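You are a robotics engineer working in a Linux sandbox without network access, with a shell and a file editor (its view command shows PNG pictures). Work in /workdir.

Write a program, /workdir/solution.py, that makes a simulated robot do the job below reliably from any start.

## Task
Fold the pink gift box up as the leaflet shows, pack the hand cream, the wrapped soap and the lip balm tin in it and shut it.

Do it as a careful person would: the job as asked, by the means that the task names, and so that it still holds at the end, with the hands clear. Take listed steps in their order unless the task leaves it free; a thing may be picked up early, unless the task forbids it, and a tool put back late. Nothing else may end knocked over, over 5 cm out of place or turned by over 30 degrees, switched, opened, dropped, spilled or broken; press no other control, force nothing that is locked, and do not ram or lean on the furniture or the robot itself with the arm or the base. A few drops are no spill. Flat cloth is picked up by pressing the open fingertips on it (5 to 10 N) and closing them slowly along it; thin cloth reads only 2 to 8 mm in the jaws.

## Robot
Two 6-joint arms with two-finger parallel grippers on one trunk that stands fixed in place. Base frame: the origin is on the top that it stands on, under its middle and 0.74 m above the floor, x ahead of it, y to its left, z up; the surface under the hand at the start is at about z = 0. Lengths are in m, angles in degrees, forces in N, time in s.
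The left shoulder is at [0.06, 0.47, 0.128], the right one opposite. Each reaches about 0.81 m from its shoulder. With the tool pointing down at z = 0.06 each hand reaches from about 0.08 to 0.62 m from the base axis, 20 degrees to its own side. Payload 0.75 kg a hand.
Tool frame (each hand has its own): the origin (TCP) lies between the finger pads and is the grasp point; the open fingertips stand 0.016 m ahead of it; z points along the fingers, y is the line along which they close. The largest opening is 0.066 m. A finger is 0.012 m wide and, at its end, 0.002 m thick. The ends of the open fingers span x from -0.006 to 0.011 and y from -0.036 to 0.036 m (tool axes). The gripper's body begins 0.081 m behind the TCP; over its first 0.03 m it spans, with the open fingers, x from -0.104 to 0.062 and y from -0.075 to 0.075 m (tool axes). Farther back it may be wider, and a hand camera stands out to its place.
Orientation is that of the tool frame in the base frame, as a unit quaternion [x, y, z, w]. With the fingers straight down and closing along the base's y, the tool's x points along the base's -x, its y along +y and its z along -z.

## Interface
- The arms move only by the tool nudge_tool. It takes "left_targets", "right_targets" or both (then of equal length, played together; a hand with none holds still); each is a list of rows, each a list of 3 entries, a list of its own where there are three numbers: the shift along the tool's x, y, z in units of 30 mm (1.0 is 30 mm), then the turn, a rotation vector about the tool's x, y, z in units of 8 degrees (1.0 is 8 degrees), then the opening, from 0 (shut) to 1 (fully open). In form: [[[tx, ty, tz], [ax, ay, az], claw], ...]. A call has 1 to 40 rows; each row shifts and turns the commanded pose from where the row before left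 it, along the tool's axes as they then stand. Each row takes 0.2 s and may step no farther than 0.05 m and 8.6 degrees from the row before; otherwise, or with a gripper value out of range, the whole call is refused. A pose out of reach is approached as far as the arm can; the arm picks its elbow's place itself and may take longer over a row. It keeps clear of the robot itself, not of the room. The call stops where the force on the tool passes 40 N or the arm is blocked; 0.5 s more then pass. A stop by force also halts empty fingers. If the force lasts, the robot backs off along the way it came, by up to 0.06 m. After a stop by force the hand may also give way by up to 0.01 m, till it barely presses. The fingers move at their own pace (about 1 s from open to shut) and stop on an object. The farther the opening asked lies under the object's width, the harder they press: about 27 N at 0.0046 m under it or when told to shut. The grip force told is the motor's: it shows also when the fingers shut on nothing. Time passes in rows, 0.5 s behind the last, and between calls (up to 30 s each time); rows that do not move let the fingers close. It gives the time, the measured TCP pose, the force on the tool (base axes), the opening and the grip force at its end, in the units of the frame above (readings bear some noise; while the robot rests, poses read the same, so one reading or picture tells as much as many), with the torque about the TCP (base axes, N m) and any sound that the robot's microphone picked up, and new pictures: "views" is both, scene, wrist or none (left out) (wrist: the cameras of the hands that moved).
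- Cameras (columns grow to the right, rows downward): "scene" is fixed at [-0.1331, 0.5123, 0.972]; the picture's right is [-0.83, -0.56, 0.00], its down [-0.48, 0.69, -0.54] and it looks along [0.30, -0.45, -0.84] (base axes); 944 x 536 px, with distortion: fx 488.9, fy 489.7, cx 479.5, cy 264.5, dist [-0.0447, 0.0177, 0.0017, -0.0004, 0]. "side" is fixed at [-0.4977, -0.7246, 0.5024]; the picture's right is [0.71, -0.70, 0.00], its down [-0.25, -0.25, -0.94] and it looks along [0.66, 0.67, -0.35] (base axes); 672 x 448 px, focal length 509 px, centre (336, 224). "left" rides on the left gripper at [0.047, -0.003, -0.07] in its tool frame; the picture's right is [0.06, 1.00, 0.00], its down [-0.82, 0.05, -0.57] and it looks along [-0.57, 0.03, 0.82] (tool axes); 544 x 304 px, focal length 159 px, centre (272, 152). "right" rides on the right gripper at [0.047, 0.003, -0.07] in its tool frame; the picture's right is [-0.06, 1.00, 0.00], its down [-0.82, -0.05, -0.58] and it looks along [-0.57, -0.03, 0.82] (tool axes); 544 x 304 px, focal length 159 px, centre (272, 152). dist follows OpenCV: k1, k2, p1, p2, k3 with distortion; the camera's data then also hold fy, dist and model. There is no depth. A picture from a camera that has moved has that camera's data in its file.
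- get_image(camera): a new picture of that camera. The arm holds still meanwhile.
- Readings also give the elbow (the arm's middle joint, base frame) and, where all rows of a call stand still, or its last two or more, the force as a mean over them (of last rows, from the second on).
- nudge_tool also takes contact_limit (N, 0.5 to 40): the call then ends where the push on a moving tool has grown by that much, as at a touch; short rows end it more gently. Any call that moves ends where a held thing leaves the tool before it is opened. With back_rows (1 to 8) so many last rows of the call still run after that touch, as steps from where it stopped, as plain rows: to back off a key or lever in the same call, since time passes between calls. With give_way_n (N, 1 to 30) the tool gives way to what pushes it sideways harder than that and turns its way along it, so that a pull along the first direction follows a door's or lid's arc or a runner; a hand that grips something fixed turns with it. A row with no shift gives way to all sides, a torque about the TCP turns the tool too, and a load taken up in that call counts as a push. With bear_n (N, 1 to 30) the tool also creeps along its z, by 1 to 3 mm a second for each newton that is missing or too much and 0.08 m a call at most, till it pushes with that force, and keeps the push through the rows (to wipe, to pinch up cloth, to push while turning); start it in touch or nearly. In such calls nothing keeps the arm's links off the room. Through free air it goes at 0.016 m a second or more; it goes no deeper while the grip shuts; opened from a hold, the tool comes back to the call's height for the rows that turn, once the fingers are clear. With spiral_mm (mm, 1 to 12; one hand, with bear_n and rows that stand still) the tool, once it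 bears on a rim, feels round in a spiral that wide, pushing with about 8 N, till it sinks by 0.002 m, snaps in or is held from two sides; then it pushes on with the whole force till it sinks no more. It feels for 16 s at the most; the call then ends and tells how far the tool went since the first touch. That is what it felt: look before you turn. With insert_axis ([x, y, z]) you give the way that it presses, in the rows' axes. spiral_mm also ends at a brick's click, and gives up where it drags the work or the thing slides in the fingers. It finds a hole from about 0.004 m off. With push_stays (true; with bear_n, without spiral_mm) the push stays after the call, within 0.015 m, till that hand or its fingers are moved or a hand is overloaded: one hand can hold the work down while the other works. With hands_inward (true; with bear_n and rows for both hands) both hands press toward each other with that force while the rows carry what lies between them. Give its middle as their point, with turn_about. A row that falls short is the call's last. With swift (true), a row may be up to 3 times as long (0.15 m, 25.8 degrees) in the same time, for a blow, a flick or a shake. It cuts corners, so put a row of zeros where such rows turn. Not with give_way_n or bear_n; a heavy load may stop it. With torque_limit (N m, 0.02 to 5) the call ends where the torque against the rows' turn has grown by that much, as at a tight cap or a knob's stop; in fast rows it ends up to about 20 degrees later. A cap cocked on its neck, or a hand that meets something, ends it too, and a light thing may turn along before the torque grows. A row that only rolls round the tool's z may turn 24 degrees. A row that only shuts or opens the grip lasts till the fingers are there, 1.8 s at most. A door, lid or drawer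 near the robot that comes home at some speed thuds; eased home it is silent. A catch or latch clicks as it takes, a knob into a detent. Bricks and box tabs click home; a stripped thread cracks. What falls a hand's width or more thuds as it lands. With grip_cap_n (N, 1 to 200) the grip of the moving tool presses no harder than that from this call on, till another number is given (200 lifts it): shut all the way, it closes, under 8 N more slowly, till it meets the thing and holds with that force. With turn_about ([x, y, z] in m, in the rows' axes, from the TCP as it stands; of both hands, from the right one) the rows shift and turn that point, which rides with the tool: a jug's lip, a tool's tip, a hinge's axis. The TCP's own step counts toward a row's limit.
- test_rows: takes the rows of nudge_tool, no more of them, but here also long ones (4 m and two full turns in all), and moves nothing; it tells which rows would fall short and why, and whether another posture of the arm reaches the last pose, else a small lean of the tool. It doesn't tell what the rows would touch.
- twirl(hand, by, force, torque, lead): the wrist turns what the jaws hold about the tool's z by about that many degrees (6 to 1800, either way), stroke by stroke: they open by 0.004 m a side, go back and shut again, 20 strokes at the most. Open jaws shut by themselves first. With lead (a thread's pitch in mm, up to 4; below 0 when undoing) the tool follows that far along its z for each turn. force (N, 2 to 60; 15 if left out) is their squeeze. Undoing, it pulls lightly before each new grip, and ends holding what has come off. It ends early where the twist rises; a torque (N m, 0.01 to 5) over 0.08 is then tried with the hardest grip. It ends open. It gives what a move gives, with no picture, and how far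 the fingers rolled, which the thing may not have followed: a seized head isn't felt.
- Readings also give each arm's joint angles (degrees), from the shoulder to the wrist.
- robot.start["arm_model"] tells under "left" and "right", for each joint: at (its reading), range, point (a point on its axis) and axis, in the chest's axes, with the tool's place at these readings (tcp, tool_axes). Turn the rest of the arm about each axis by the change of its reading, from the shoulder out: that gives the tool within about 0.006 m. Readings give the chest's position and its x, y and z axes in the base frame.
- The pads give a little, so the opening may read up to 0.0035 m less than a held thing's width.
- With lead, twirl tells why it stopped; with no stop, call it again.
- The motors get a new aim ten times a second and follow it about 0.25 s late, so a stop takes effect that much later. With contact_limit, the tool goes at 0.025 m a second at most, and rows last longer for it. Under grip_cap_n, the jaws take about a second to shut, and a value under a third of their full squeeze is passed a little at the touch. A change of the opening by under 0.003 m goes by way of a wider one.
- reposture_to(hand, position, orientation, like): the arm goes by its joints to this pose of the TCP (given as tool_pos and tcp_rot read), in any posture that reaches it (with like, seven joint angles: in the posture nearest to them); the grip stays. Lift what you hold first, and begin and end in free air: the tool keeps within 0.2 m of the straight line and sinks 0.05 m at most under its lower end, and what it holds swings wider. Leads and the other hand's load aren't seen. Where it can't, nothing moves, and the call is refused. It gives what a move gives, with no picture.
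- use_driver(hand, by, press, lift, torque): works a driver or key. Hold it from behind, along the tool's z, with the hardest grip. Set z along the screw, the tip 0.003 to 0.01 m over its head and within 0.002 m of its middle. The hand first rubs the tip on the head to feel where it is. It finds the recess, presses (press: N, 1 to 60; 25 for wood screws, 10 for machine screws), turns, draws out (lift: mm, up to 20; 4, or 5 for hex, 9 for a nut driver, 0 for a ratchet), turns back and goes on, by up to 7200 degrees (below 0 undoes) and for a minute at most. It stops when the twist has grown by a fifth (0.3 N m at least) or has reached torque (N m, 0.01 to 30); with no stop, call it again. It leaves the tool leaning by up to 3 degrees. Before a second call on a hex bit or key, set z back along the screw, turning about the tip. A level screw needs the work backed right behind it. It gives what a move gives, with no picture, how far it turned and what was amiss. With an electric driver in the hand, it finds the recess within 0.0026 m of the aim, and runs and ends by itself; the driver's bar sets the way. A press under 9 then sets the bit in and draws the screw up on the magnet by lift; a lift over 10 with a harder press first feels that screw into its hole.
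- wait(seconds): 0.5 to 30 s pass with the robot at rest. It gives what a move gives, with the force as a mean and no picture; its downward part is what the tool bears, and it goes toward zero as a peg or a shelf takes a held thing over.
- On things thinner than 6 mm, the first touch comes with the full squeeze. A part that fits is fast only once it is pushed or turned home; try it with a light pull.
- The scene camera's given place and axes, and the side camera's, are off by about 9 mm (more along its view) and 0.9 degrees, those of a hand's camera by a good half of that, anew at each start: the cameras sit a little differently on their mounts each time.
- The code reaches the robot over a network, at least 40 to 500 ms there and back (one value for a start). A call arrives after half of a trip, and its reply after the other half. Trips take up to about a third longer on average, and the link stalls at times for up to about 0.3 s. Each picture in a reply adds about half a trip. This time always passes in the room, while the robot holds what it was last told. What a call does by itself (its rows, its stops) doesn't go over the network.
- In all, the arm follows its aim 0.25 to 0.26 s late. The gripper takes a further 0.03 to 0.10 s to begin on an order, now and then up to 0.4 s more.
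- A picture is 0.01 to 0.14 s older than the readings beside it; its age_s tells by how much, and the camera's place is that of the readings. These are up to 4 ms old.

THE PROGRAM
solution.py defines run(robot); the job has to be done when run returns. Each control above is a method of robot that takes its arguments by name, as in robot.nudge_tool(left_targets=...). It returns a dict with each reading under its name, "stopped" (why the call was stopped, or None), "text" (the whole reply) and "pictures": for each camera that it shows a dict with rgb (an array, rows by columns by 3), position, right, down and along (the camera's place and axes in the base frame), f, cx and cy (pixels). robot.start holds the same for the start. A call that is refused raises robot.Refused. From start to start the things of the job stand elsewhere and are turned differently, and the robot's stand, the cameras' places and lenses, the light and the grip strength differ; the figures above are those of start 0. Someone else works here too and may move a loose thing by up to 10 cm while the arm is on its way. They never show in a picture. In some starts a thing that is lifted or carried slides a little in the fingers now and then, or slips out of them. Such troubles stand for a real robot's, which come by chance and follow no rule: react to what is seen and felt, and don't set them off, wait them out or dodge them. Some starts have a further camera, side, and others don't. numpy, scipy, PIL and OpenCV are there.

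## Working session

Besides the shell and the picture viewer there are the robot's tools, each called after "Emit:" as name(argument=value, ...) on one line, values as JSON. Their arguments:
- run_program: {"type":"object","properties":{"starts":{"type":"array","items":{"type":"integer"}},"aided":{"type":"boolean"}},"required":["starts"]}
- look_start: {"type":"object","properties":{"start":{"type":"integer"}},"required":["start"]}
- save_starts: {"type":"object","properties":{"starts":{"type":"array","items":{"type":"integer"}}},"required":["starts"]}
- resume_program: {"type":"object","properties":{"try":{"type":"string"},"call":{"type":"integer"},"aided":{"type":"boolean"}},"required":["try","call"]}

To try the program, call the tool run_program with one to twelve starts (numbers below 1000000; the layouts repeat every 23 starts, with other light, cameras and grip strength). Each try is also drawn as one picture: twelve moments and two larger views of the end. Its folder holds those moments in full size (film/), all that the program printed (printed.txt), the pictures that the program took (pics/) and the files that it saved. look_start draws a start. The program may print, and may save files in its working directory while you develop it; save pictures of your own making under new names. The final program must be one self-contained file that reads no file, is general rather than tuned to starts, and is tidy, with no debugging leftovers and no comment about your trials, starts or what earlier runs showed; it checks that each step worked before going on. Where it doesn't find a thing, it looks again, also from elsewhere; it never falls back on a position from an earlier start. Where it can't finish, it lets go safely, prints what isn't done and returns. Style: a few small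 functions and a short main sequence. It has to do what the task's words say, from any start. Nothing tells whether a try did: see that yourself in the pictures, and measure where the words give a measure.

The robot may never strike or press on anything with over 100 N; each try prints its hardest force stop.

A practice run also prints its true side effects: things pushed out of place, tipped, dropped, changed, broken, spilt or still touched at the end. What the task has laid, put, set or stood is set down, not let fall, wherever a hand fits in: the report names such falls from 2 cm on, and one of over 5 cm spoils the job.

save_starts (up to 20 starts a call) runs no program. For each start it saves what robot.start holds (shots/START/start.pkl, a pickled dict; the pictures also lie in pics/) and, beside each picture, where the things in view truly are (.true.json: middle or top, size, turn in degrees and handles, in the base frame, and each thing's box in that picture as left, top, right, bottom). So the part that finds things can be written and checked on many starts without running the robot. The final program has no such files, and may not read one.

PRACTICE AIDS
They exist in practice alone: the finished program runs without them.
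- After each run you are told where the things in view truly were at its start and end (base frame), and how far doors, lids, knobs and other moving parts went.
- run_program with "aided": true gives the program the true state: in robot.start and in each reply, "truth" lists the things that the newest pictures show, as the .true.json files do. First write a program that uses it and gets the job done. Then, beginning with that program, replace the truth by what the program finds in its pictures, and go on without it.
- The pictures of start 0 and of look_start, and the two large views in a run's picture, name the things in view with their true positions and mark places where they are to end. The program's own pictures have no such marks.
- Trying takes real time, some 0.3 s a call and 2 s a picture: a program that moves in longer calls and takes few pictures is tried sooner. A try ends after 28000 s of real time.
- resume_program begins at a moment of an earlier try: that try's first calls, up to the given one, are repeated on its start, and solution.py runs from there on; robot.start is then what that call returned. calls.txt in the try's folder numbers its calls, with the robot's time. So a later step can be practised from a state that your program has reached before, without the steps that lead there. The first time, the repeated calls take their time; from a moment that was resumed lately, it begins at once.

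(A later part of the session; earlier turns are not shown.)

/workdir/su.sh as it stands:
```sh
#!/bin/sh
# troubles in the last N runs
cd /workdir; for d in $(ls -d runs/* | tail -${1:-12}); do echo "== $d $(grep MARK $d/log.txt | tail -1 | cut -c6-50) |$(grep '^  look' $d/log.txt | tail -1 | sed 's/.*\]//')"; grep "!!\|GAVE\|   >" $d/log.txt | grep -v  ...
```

Emit:
run_program(starts=[118,122,125,126,127,133], aided=true)

```text
start 118: the program ran to its end; ended at 1232 s after 455 calls; force stops 0; side effects: none; picture: runs/093_start118/film.png
truly, at the start (base frame, m): pink gift box middle [0.22, -0.022, 0.002], turned 173.0 degrees; hand cream middle [0.258, 0.283, 0.019], turned -84.0 degrees; pink gift box inside top [0.22, -0.023, 0.003], turned 173.0 degrees; wrapped soap middle [0.185, 0.275, 0.019], turned -84.0 degrees; lip balm tin middle [0.11, 0.268, 0.019], turned -84.0 degrees; pink gift box left lid wing middle [0.288, -0.255, 0.002], turned to 0.0 degrees (shut 90.0, open 0.0); pink gift box lid flap middle [0.18, -0.341, 0.002], turned to 0.0 degrees (shut 90.0, open 0.0); gift goods board middle [0.183, 0.275, 0.005], turned -84.0 degrees; pink gift box lid middle [0.192, -0.239, 0.002], turned to 0.0 degrees (shut 90.0, open 0.0); pink gift box left back ear middle [0.312, -0.146, 0.002], turned to 0.0 degrees (shut 90.0, open 0.0); pink gift box inner wall middle [0.241, 0.147, 0.002], turned to -0.0 degrees (shut 90.0, open 0.0); pink gift box right lid wing middle [0.096, -0.231, 0.002], turned to 0.0 degrees (shut 90.0, open 0.0); pink gift box back wall middle [0.206, -0.133, 0.002], turned to -0.0 degrees (shut 90.0, open 0.0)
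truly, at the end (base frame, m): pink gift box middle [0.185, -0.008, 0.002], turned 180.0 degrees; hand cream middle [0.182, -0.046, 0.013], turned 0.0 degrees; pink gift box inside top [0.185, -0.01, 0.003], turned 180.0 degrees; wrapped soap middle [0.21, 0.019, 0.013], turned 89.0 degrees; lip balm tin middle [0.154, 0.014, 0.013], turned 6.0 degrees; gift goods board middle [0.183, 0.275, 0.005], turned -84.0 degrees; pink gift box left back ear middle [0.237, -0.091, 0.027], turned to 90.5 degrees (shut 90.0, open 0.0); pink gift box left front ear middle [0.238, 0.075, 0.027], turned to 89.6 degrees (shut 90.0, open 0.0); pink gift box back wall middle [0.184, -0.096, 0.027], turned to 87.6 degrees (shut 90.0, open 0.0); pink gift box wall top middle [0.185, 0.076, 0.053], turned to 82.9 degrees (shut 90.0, open 0.0); pink gift box front wall middle [0.185, 0.079, 0.027], turned to 89.5 degrees (shut 90.0, open 0.0); pink gift box inner wall middle [0.185, 0.072, 0.028], turned to 96.2 degrees (shut 90.0, open 0.0); pink gift box lid flap middle [0.185, 0.067, 0.032], turned to 87.6 degrees (shut 90.0, open 0.0); pink gift box right back ear middle [0.131, -0.091, 0.027], turned to 90.5 degrees (shut 90.0, open 0.0); pink gift box right front ear middle [0.133, 0.076, 0.027], turned to 89.6 degrees (shut 90.0, open 0.0); gift box leaflet middle [0.521, 0.05, 0.133], turned -76.0 degrees
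truly, parts that move: pink gift box left lid wing turns from 90 (shut) to 0 (open) degrees: 0 at the start, 0 to 160 on the way, 95.2 at the end; pink gift box lid flap turns from 90 (shut) to 0 (open) degrees: 0 at the start, 0 to 133.8 on the way, 87.6 at the end; pink gift box lid turns from 90 (shut) to 0 (open) degrees: 0 at the start, -3 to 93.1 on the way, 92.1 at the end; pink gift box left back ear turns from 90 (shut) to 0 (open) degrees: 0 at the start, -35.5 to 153.4 on the way, 90.5 at the end; pink gift box inner wall turns from 90 (shut) to 0 (open) degrees: -0 at the start, -0.3 to 109.4 on the way, 96.2 at the end; pink gift box right lid wing turns from 90 (shut) to 0 (open) degrees: 0 at the start, 0 to 159.8 on the way, 95.2 at the end; pink gift box back wall turns from 90 (shut) to 0 (open) degrees: -0 at the start, -0.5 to 90.5 on the way, 87.6 at the end; pink gift box front wall turns from 90 (shut) to 0 (open) degrees: -0 at the start, -0.1 to 90.5 on the way, 89.5 at the end
Trying to fold up the far side: the fingers slip off the left side
Trying to pack the soap: it is not in the hand

start 122: the program ran to its end; ended at 1076 s after 446 calls; force stops 0; side effects: none; picture: runs/093_start122/film.png
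truly, at the start (base frame, m): pink gift box middle [0.199, -0.087, 0.002], turned 152.0 degrees; hand cream middle [0.234, 0.28, 0.019], turned -89.0 degrees; pink gift box inside top [0.198, -0.089, 0.003], turned 152.0 degrees; wrapped soap middle [0.161, 0.279, 0.019], turned -89.0 degrees; lip balm tin middle [0.085, 0.279, 0.019], turned -89.0 degrees; pink gift box front wall middle [0.252, 0.012, 0.002], turned to -0.0 degrees (shut 90.0, open 0.0); pink gift box wall top middle [0.266, 0.037, 0.002], turned to -0.0 degrees (shut 90.0, open 0.0); pink gift box inner wall middle [0.279, 0.062, 0.002], turned to -0.0 degrees (shut 90.0, open 0.0); pink gift box left front ear middle [0.346, -0.039, 0.002], turned to -0.0 degrees (shut 90.0, open 0.0); pink gift box right front ear middle [0.158, 0.062, 0.002], turned to -0.0 degrees (shut 90.0, open 0.0); gift box leaflet middle [0.503, 0.079, 0.133], turned -94.0 degrees; pink gift box left side middle [0.293, -0.138, 0.002], turned to -0.0 degrees (shut 90.0, open 0.0); pink gift box right side middle [0.105, -0.037, 0.002], turned to -0.0 degrees (shut 90.0, open 0.0); pink gift box back wall middle [0.146, -0.186, 0.002], turned to -0.0 degrees (shut 90.0, open 0.0); pink gift box left back ear middle [0.24, -0.236, 0.002], turned to 0.0 degrees (shut 90.0, open 0.0); pink gift box right back ear middle [0.052, -0.135, 0.002], turned to 0.0 degrees (shut 90.0, open 0.0)
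truly, at the end (base frame, m): pink gift box middle [0.179, -0.003, 0.002], turned -180.0 degrees; hand cream middle [0.176, -0.04, 0.013], turned 4.0 degrees; pink gift box inside top [0.179, -0.005, 0.003], turned -180.0 degrees; wrapped soap middle [0.204, 0.025, 0.013], turned 90.0 degrees; lip balm tin middle [0.149, 0.021, 0.013], turned 11.0 degrees; gift goods board middle [0.159, 0.279, 0.005], turned -89.0 degrees; pink gift box left back ear middle [0.233, -0.087, 0.027], turned to 89.4 degrees (shut 90.0, open 0.0); pink gift box left front ear middle [0.231, 0.08, 0.027], turned to 89.6 degrees (shut 90.0, open 0.0); pink gift box wall top middle [0.179, 0.08, 0.053], turned to 89.8 degrees (shut 90.0, open 0.0); gift box leaflet middle [0.503, 0.079, 0.133], turned -94.0 degrees; pink gift box back wall middle [0.18, -0.091, 0.027], turned to 87.6 degrees (shut 90.0, open 0.0); pink gift box front wall middle [0.179, 0.084, 0.027], turned to 89.4 degrees (shut 90.0, open 0.0); pink gift box inner wall middle [0.179, 0.076, 0.027], turned to 89.4 degrees (shut 90.0, open 0.0); pink gift box lid flap middle [0.179, 0.072, 0.031], turned to 87.0 degrees (shut 90.0, open 0.0); pink gift box right back ear middle [0.126, -0.087, 0.027], turned to 89.6 degrees (shut 90.0, open 0.0); pink gift box right front ear middle [0.127, 0.08, 0.027], turned to 89.6 degrees (shut 90.0, open 0.0)
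truly, parts that move: pink gift box front wall turns from 90 (shut) to 0 (open) degrees: -0 at the start, -0.1 to 90.1 on the way, 89.4 at the end; pink gift box wall top turns from 90 (shut) to 0 (open) degrees: -0 at the start, -0 to 96.3 on the way, 89.8 at the end; pink gift box inner wall turns from 90 (shut) to 0 (open) degrees: -0 at the start, -0.4 to 109.5 on the way, 89.4 at the end; pink gift box left front ear turns from 90 (shut) to 0 (open) degrees: -0 at the start, -39 to 154.1 on the way, 89.6 at the end; pink gift box right front ear turns from 90 (shut) to 0 (open) degrees: -0 at the start, -68.9 to 153.4 on the way, 89.6 at the end; pink gift box left side turns from 90 (shut) to 0 (open) degrees: -0 at the start, -0 to 149.4 on the way, 89.6 at the end; pink gift box right side turns from 90 (shut) to 0 (open) degrees: -0 at the start, -0 to 157.9 on the way, 89.7 at the end; pink gift box back wall turns from 90 (shut) to 0 (open) degrees: -0 at the start, -0.2 to 90.5 on the way, 87.6 at the end
Trying to fold the flap: the flap doesn't stand up

start 125: the program ran to its end; ended at 1177 s after 437 calls; force stops 0; side effects: none; picture: runs/093_start125/film.png
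truly, at the start (base frame, m): pink gift box middle [0.172, -0.056, 0.002], turned 168.0 degrees; hand cream middle [0.217, 0.3, 0.019], turned -79.0 degrees; pink gift box inside top [0.172, -0.058, 0.003], turned 168.0 degrees; wrapped soap middle [0.145, 0.286, 0.019], turned -79.0 degrees; lip balm tin middle [0.07, 0.272, 0.019], turned -79.0 degrees; pink gift box left lid wing middle [0.223, -0.294, 0.002], turned to 0.0 degrees (shut 90.0, open 0.0); gift goods board middle [0.143, 0.286, 0.005], turned -79.0 degrees; pink gift box lid flap middle [0.108, -0.372, 0.002], turned to 0.0 degrees (shut 90.0, open 0.0); pink gift box left back ear middle [0.255, -0.187, 0.002], turned to 0.0 degrees (shut 90.0, open 0.0); pink gift box lid middle [0.128, -0.271, 0.002], turned to 0.0 degrees (shut 90.0, open 0.0); gift box leaflet middle [0.474, -0.083, 0.133], turned -76.0 degrees; pink gift box back wall middle [0.15, -0.166, 0.002], turned to -0.0 degrees (shut 90.0, open 0.0)
truly, at the end (base frame, m): pink gift box middle [0.173, -0.005, 0.002], turned 179.0 degrees; hand cream middle [0.17, -0.043, 0.013], turned -1.0 degrees; pink gift box inside top [0.173, -0.006, 0.003], turned 179.0 degrees; wrapped soap middle [0.197, 0.019, 0.013], turned 89.0 degrees; lip balm tin middle [0.143, 0.016, 0.013], turned 10.0 degrees; gift goods board middle [0.143, 0.286, 0.005], turned -79.0 degrees; pink gift box left back ear middle [0.225, -0.089, 0.027], turned to 89.6 degrees (shut 90.0, open 0.0); gift box leaflet middle [0.474, -0.083, 0.133], turned -76.0 degrees; pink gift box left front ear middle [0.227, 0.078, 0.027], turned to 89.6 degrees (shut 90.0, open 0.0); pink gift box wall top middle [0.174, 0.079, 0.053], turned to 85.7 degrees (shut 90.0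, open 0.0); pink gift box back wall middle [0.172, -0.092, 0.027], turned to 87.6 degrees (shut 90.0, open 0.0); pink gift box front wall middle [0.175, 0.082, 0.027], turned to 89.5 degrees (shut 90.0, open 0.0); pink gift box inner wall middle [0.174, 0.075, 0.028], turned to 93.5 degrees (shut 90.0, open 0.0); pink gift box lid flap middle [0.174, 0.071, 0.032], turned to 87.4 degrees (shut 90.0, open 0.0); pink gift box right back ear middle [0.119, -0.087, 0.027], turned to 89.8 degrees (shut 90.0, open 0.0); pink gift box right front ear middle [0.122, 0.079, 0.027], turned to 89.6 degrees (shut 90.0, open 0.0)
truly, parts that move: pink gift box left lid wing turns from 90 (shut) to 0 (open) degrees: 0 at the start, 0 to 159.1 on the way, 94.8 at the end; pink gift box lid flap turns from 90 (shut) to 0 (open) degrees: 0 at the start, 0 to 136 on the way, 87.4 at the end; pink gift box left back ear turns from 90 (shut) to 0 (open) degrees: 0 at the start, -43 to 154.2 on the way, 89.6 at the end; pink gift box lid turns from 90 (shut) to 0 (open) degrees: 0 at the start, -2.9 to 93.1 on the way, 92.3 at the end; pink gift box back wall turns from 90 (shut) to 0 (open) degrees: -0 at the start, -0.8 to 90.5 on the way, 87.6 at the end; pink gift box front wall turns from 90 (shut) to 0 (open) degrees: -0 at the start, -0.1 to 90.5 on the way, 89.5 at the end; pink gift box wall top turns from 90 (shut) to 0 (open) degrees: -0 at the start, -0 to 96.7 on the way, 85.7 at the end; pink gift box inner wall turns from 90 (shut) to 0 (open) degrees: -0 at the start, -0.3 to 109.8 on the way, 93.5 at the end
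Trying to fold up the far side: the fingers slip off the left side

start 126: the program ran to its end; ended at 1114 s after 403 calls; force stops 0; side effects: none; picture: runs/093_start126/film.png
truly, at the start (base frame, m): pink gift box middle [0.218, -0.044, 0.002], turned 31.0 degrees; hand cream middle [0.043, -0.266, 0.019], turned 75.0 degrees; pink gift box inside top [0.217, -0.042, 0.003], turned 31.0 degrees; wrapped soap middle [0.114, -0.284, 0.019], turned 75.0 degrees; lip balm tin middle [0.187, -0.303, 0.019], turned 75.0 degrees; pink gift box inner wall middle [0.304, -0.19, 0.002], turned to -0.0 degrees (shut 90.0, open 0.0); gift goods board middle [0.116, -0.285, 0.005], turned 75.0 degrees; pink gift box wall top middle [0.289, -0.165, 0.002], turned to -0.0 degrees (shut 90.0, open 0.0); pink gift box left front ear middle [0.183, -0.195, 0.002], turned to -0.0 degrees (shut 90.0, open 0.0); pink gift box front wall middle [0.275, -0.14, 0.002], turned to -0.0 degrees (shut 90.0, open 0.0); pink gift box right lid wing middle [0.188, 0.197, 0.002], turned to 0.0 degrees (shut 90.0, open 0.0)
truly, at the end (base frame, m): pink gift box middle [0.186, 0.008, 0.002], turned 0.0 degrees; hand cream middle [0.182, 0.045, 0.013], turned -2.0 degrees; pink gift box inside top [0.186, 0.01, 0.003], turned 0.0 degrees; wrapped soap middle [0.209, -0.018, 0.013], turned -90.0 degrees; lip balm tin middle [0.154, -0.014, 0.013], turned -15.0 degrees; gift goods board middle [0.116, -0.285, 0.005], turned 75.0 degrees; pink gift box right back ear middle [0.239, 0.092, 0.027], turned to 90.0 degrees (shut 90.0, open 0.0); pink gift box right front ear middle [0.238, -0.075, 0.027], turned to 89.6 degrees (shut 90.0, open 0.0); pink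 gift box back wall middle [0.186, 0.096, 0.027], turned to 87.7 degrees (shut 90.0, open 0.0); pink gift box wall top middle [0.186, -0.075, 0.053], turned to 85.3 degrees (shut 90.0, open 0.0); pink gift box front wall middle [0.186, -0.078, 0.027], turned to 89.5 degrees (shut 90.0, open 0.0); pink gift box inner wall middle [0.186, -0.071, 0.028], turned to 93.9 degrees (shut 90.0, open 0.0); pink gift box lid flap middle [0.186, -0.067, 0.028], turned to 86.1 degrees (shut 90.0, open 0.0); pink gift box left back ear middle [0.133, 0.092, 0.027], turned to 89.9 degrees (shut 90.0, open 0.0); pink gift box left front ear middle [0.134, -0.075, 0.027], turned to 89.6 degrees (shut 90.0, open 0.0); pink gift box right lid wing middle [0.261, 0.013, 0.031], turned to 94.3 degrees (shut 90.0, open 0.0)
truly, parts that move: pink gift box inner wall turns from 90 (shut) to 0 (open) degrees: -0 at the start, -0.3 to 109.3 on the way, 93.9 at the end; pink gift box wall top turns from 90 (shut) to 0 (open) degrees: -0 at the start, -0 to 97 on the way, 85.3 at the end; pink gift box left front ear turns from 90 (shut) to 0 (open) degrees: -0 at the start, -74.5 to 153.1 on the way, 89.6 at the end; pink gift box front wall turns from 90 (shut) to 0 (open) degrees: -0 at the start, -0.1 to 90.5 on the way, 89.5 at the end; pink gift box right lid wing turns from 90 (shut) to 0 (open) degrees: 0 at the start, 0 to 158.5 on the way, 94.3 at the end; pink gift box left side turns from 90 (shut) to 0 (open) degrees: -0 at the start, -0 to 159.6 on the way, 89.6 at the end; pink gift box lid flap turns from 90 (shut) to 0 (open) degrees: 0 at the start, 0 to 125.7 on the way, 86.1 at the end; pink gift box lid turns from 90 (shut) to 0 (open) degrees: 0 at the start, -3 to 93.7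 on the way, 93.7 at the end

start 127: the program ran to its end; ended at 960 s after 403 calls; force stops 0; side effects: none; picture: runs/093_start127/film.png
truly, at the start (base frame, m): pink gift box middle [0.192, 0.053, 0.002], turned -29.0 degrees; hand cream middle [0.092, -0.276, 0.019], turned 79.0 degrees; pink gift box inside top [0.193, 0.055, 0.003], turned -29.0 degrees; wrapped soap middle [0.164, -0.29, 0.019], turned 79.0 degrees; lip balm tin middle [0.239, -0.304, 0.019], turned 79.0 degrees; pink gift box lid flap middle [0.347, 0.335, 0.002], turned to 0.0 degrees (shut 90.0, open 0.0); gift goods board middle [0.166, -0.29, 0.005], turned 79.0 degrees; pink gift box lid middle [0.298, 0.245, 0.002], turned to -0.0 degrees (shut 90.0, open 0.0); pink gift box left lid wing middle [0.215, 0.295, 0.002], turned to 0.0 degrees (shut 90.0, open 0.0); pink gift box right lid wing middle [0.384, 0.202, 0.002], turned to 0.0 degrees (shut 90.0, open 0.0); pink gift box right front ear middle [0.232, -0.097, 0.002], turned to -0.0 degrees (shut 90.0, open 0.0); pink gift box inner wall middle [0.111, -0.096, 0.002], turned to -0.0 degrees (shut 90.0, open 0.0); pink gift box wall top middle [0.124, -0.071, 0.002], turned to -0.0 degrees (shut 90.0, open 0.0); pink gift box back wall middle [0.246, 0.152, 0.002], turned to -0.0 degrees (shut 90.0, open 0.0); pink gift box front wall middle [0.138, -0.045, 0.002], turned to -0.0 degrees (shut 90.0, open 0.0); pink gift box left back ear middle [0.152, 0.203, 0.002], turned to 0.0 degrees (shut 90.0, open 0.0)
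truly, at the end (base frame, m): pink gift box middle [0.176, 0.008, 0.002], turned 0.0 degrees; hand cream middle [0.172, 0.046, 0.013], turned -1.0 degrees; pink gift box inside top [0.176, 0.01, 0.003], turned 0.0 degrees; wrapped soap middle [0.201, -0.014, 0.013], turned -91.0 degrees; lip balm tin middle [0.144, -0.012, 0.013], turned -11.0 degrees; gift goods board middle [0.166, -0.29, 0.005], turned 79.0 degrees; pink gift box right back ear middle [0.229, 0.091, 0.027], turned to 89.9 degrees (shut 90.0, open 0.0); pink gift box right front ear middle [0.229, -0.075, 0.027], turned to 89.6 degrees (shut 90.0, open 0.0); pink gift box back wall middle [0.176, 0.096, 0.027], turned to 87.6 degrees (shut 90.0, open 0.0); pink gift box wall top middle [0.177, -0.076, 0.053], turned to 84.4 degrees (shut 90.0, open 0.0); pink gift box front wall middle [0.177, -0.079, 0.027], turned to 89.5 degrees (shut 90.0, open 0.0); pink gift box inner wall middle [0.177, -0.072, 0.028], turned to 94.8 degrees (shut 90.0, open 0.0); pink gift box lid flap middle [0.177, -0.067, 0.032], turned to 87.4 degrees (shut 90.0, open 0.0); pink gift box left back ear middle [0.123, 0.091, 0.027], turned to 90.1 degrees (shut 90.0, open 0.0); pink gift box left front ear middle [0.124, -0.076, 0.027], turned to 89.6 degrees (shut 90.0, open 0.0); pink gift box right lid wing middle [0.251, 0.012, 0.033], turned to 96.2 degrees (shut 90.0, open 0.0)
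truly, parts that move: pink gift box lid flap turns from 90 (shut) to 0 (open) degrees: 0 at the start, 0 to 134.8 on the way, 87.4 at the end; pink gift box lid turns from 90 (shut) to 0 (open) degrees: -0 at the start, -3 to 92.5 on the way, 92.3 at the end; pink gift box left lid wing turns from 90 (shut) to 0 (open) degrees: 0 at the start, 0 to 158 on the way, 93.9 at the end; pink gift box right lid wing turns from 90 (shut) to 0 (open) degrees: 0 at the start, 0 to 161.7 on the way, 96.2 at the end; pink gift box right front ear turns from 90 (shut) to 0 (open) degrees: -0 at the start, -47.7 to 151.9 on the way, 89.6 at the end; pink gift box inner wall turns from 90 (shut) to 0 (open) degrees: -0 at the start, -0.2 to 109.1 on the way, 94.8 at the end; pink gift box wall top turns from 90 (shut) to 0 (open) degrees: -0 at the start, -0.5 to 96.3 on the way, 84.4 at the end; pink gift box back wall turns from 90 (shut) to 0 (open) degrees: -0 at the start, -0.2 to 90.5 on the way, 87.6 at the end

start 133: the program ran to its end; ended at 995 s after 414 calls; force stops 0; side effects: none; picture: runs/093_start133/film.png
truly, at the start (base frame, m): pink gift box middle [0.157, 0.016, 0.002], turned 12.0 degrees; hand cream middle [0.062, -0.272, 0.019], turned 74.0 degrees; pink gift box inside top [0.157, 0.018, 0.003], turned 12.0 degrees; wrapped soap middle [0.132, -0.292, 0.019], turned 74.0 degrees; lip balm tin middle [0.205, -0.313, 0.019], turned 74.0 degrees; pink gift box right front ear middle [0.285, -0.072, 0.002], turned to -0.0 degrees (shut 90.0, open 0.0); pink gift box right side middle [0.262, 0.038, 0.002], turned to -0.0 degrees (shut 90.0, open 0.0); pink gift box front wall middle [0.18, -0.094, 0.002], turned to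 -0.0 degrees (shut 90.0, open 0.0); pink gift box wall top middle [0.186, -0.122, 0.002], turned to -0.0 degrees (shut 90.0, open 0.0); pink gift box inner wall middle [0.191, -0.15, 0.002], turned to -0.0 degrees (shut 90.0, open 0.0); pink gift box right back ear middle [0.239, 0.147, 0.002], turned to 0.0 degrees (shut 90.0, open 0.0); pink gift box back wall middle [0.134, 0.126, 0.002], turned to -0.0 degrees (shut 90.0, open 0.0); pink gift box left front ear middle [0.075, -0.115, 0.002], turned to -0.0 degrees (shut 90.0, open 0.0); pink gift box left side middle [0.052, -0.005, 0.002], turned to -0.0 degrees (shut 90.0, open 0.0); pink gift box right lid wing middle [0.207, 0.254, 0.002], turned to 0.0 degrees (shut 90.0, open 0.0); pink gift box left back ear middle [0.03, 0.104, 0.002], turned to 0.0 degrees (shut 90.0, open 0.0)
truly, at the end (base frame, m): pink gift box middle [0.178, 0.004, 0.002], turned 1.0 degrees; hand cream middle [0.173, 0.044, 0.013], turned 0.0 degrees; pink gift box inside top [0.178, 0.006, 0.003], turned 1.0 degrees; wrapped soap middle [0.204, -0.022, 0.013], turned -90.0 degrees; lip balm tin middle [0.147, -0.017, 0.013], turned -16.0 degrees; gift goods board middle [0.134, -0.293, 0.005], turned 74.0 degrees; pink gift box right back ear middle [0.23, 0.088, 0.027], turned to 89.6 degrees (shut 90.0, open 0.0); pink gift box right front ear middle [0.231, -0.078, 0.027], turned to 89.6 degrees (shut 90.0, open 0.0); pink gift box wall top middle [0.179, -0.079, 0.053], turned to 82.4 degrees (shut 90.0, open 0.0); pink gift box back wall middle [0.177, 0.092, 0.027], turned to 87.6 degrees (shut 90.0, open 0.0); pink gift box front wall middle [0.179, -0.082, 0.027], turned to 89.5 degrees (shut 90.0, open 0.0); pink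 gift box inner wall middle [0.179, -0.075, 0.028], turned to 96.7 degrees (shut 90.0, open 0.0); pink gift box lid flap middle [0.179, -0.071, 0.031], turned to 87.0 degrees (shut 90.0, open 0.0); pink gift box left back ear middle [0.124, 0.087, 0.027], turned to 89.6 degrees (shut 90.0, open 0.0); pink gift box left front ear middle [0.127, -0.08, 0.027], turned to 89.6 degrees (shut 90.0, open 0.0); pink gift box right lid wing middle [0.253, 0.009, 0.032], turned to 95.7 degrees (shut 90.0, open 0.0)
truly, parts that move: pink gift box right front ear turns from 90 (shut) to 0 (open) degrees: -0 at the start, -44.3 to 153.9 on the way, 89.6 at the end; pink gift box right side turns from 90 (shut) to 0 (open) degrees: -0 at the start, -0 to 150.7 on the way, 89.8 at the end; pink gift box front wall turns from 90 (shut) to 0 (open) degrees: -0 at the start, -0 to 90 on the way, 89.5 at the end; pink gift box wall top turns from 90 (shut) to 0 (open) degrees: -0 at the start, -0 to 96.8 on the way, 82.4 at the end; pink gift box inner wall turns from 90 (shut) to 0 (open) degrees: -0 at the start, -0.3 to 110.5 on the way, 96.7 at the end; pink gift box right back ear turns from 90 (shut) to 0 (open) degrees: 0 at the start, -44.3 to 151.3 on the way, 89.6 at the end; pink gift box back wall turns from 90 (shut) to 0 (open) degrees: -0 at the start, -0.8 to 90.5 on the way, 87.6 at the end; pink gift box left front ear turns from 90 (shut) to 0 (open) degrees: -0 at the start, -76.3 to 152.2 on the way, 89.6 at the end
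```

```bash
cd /workdir; ./su.sh 6; for d in $(ls -d runs/* | tail -6); do echo $d $(grep '^  look' $d/log.txt | grep -o " BW [0-9/]*\| F [0-9/]*\| [LR]W [0-9/]*" | tr -d '\n'); grep "raise_front:[0-9]*>pry" $d/log.txt | grep -v travel | sed 's/.*pry[^ ]* *//;s/ B\[.*\] / /;s/F\[[^]]*\] //;s/w[0-9.]* //' | tr -s ' ' | tr '\n' '|' | cut -c1-190; done
```

```text
== runs/093_start118 take the hands away call 455 t 1232.3 real 21 | BW 86/88 L 92/92 F 78/88 RS 94/90
!! Trying to fold up the far side: the fingers slip off the left side
 > 364 stopped in row 2 (left hand): the held thing left the tool; the commanded pose is now the measured one
!! Trying to pack the soap: it is not in the hand
== runs/093_start122 take the hands away call 446 t 1076.2 real 18 | BW 88/88 L 94/93 F 72/87 RS 94/90
!! Trying to fold the flap: the flap doesn't stand up
== runs/093_start125 take the hands away call 437 t 1176.7 real 20 | BW 93/88 L 86/92 F 80/87 RS 94/90
!! Trying to fold up the far side: the fingers slip off the left side
== runs/093_start126 take the hands away call 403 t 1114.0 real 18 | BW 90/88 L 102/94 F 65/86 LS 95/90
== runs/093_start127 take the hands away call 403 t 959.7 real 172 | BW 93/88 L 86/92 F 79/87 LS 93/90
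== runs/093_start133 take the hands away call 414 t 995.4 real 177 | BW 93/88 L 88/93 F 78/87 LS 95/90
runs/093_start118 BW 12/12 BW 36/37 BW 15/13 F 78/79 RW 97/96 LW 95/96 BW 41/41 BW 38/41 BW 86/88 F 78/88
e[-0.9 -0.5 0.6] f[ 0 -2 19] |e[1.4 2. 2.2] f[ 2 -16 -1] |e[ 2.3 3.3 -1. ] f[ 1 -8 1] FW=32 IW=12 WT=16|e[ 0.8 0.7 -0.1] f[-2 4 0] FW=9 IW=-0 WT=3|
runs/093_start122 BW 10/11 BW 33/35 BW 14/12 F 2/1 BW 13/12 F 72/74 RW 95/94 LW 96/97 BW 41/42 BW 88/88 F 72/87
e[ 0.1 -0.7 1.2] f[ 1 -1 15] |e[0.4 2.8 1.4] f[ 0 -14 -1] |e[ 1. 5.4 -1.4] f[ 1 -7 0] FW=32 IW=12 WT=19|e[-0.9 0.7 0.5] f[-1 3 0] FW=9 IW=-0 WT=5 box[197, -51, 1, 177, 0]|
runs/093_start125 BW 12/13 BW 36/37 BW 17/14 F 80/81 BW 17/14 RW 98/96 LW 95/95 BW 40/41 BW 93/88 F 80/87
e[ 0.6 -0.6 1.9] f[ 3 -5 16] |e[-0.4 2.8 1.2] f[ 0 -13 -1] box[196, -52, 2, 179, 0]|e[ 0.7 4.1 -2.5] f[-1 -6 0] FW=31 IW=12 WT=20|e[0.1 0.7 1.2] f[-1 3 0] FW=8 IW=-0 WT=5|
runs/093_start126 BW 11/12 BW 36/37 BW 16/14 F 65/74 BW 17/14 F 65/74 F 65/74 LW 98/96 F 65/74 F 65/74 RW 94/95 F 65/74 F 65/74 BW 38/40 F 65/74 F 65/74 F 65/74 F 65/74 F 65/74 BW 90/88 F 65/86
e[ 0.8 -0.3 0.8] f[-2 -1 17] |e[0.4 1. 0.6] f[ -1 -17 -1] |e[-2.6 4.1 -2.5] f[-2 -6 2] FW=32 IW=12 WT=18|e[1.6 1.1 0.7] f[1 2 0] FW=9 IW=-0 WT=4|
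runs/093_start127 BW 11/12 BW 35/35 BW 16/14 F 79/80 LW 95/94 RW 96/96 BW 40/41 BW 93/88 F 79/87
e[ 1.4 -1.3 1. ] f[-1 -1 12] |e[ 1.2 -0.1 1.4] f[ -1 -17 0] |e[ 0.1 3.9 -1.3] f[ 0 -6 0] FW=34 IW=12 WT=13|e[1.1 1.1 0.6] f[1 4 0] FW=10 IW=-0 WT=-0 box[200, 52, 1, 1, 0]|
runs/093_start133 BW 13/13 BW 35/36 BW 16/14 F 78/78 LW 98/97 RW 96/96 BW 39/40 BW 93/88 F 78/87
e[ 0.3 -1.3 1.5] f[-1 -2 19] |e[0.3 0.3 0.2] f[ -1 -18 -2] |e[-1.3 3.8 -1.3] f[ 0 -5 0] FW=33 IW=12 WT=16|e[-0. 0.9 1. ] f[1 4 0] FW=9 IW=-0 WT=2|
```

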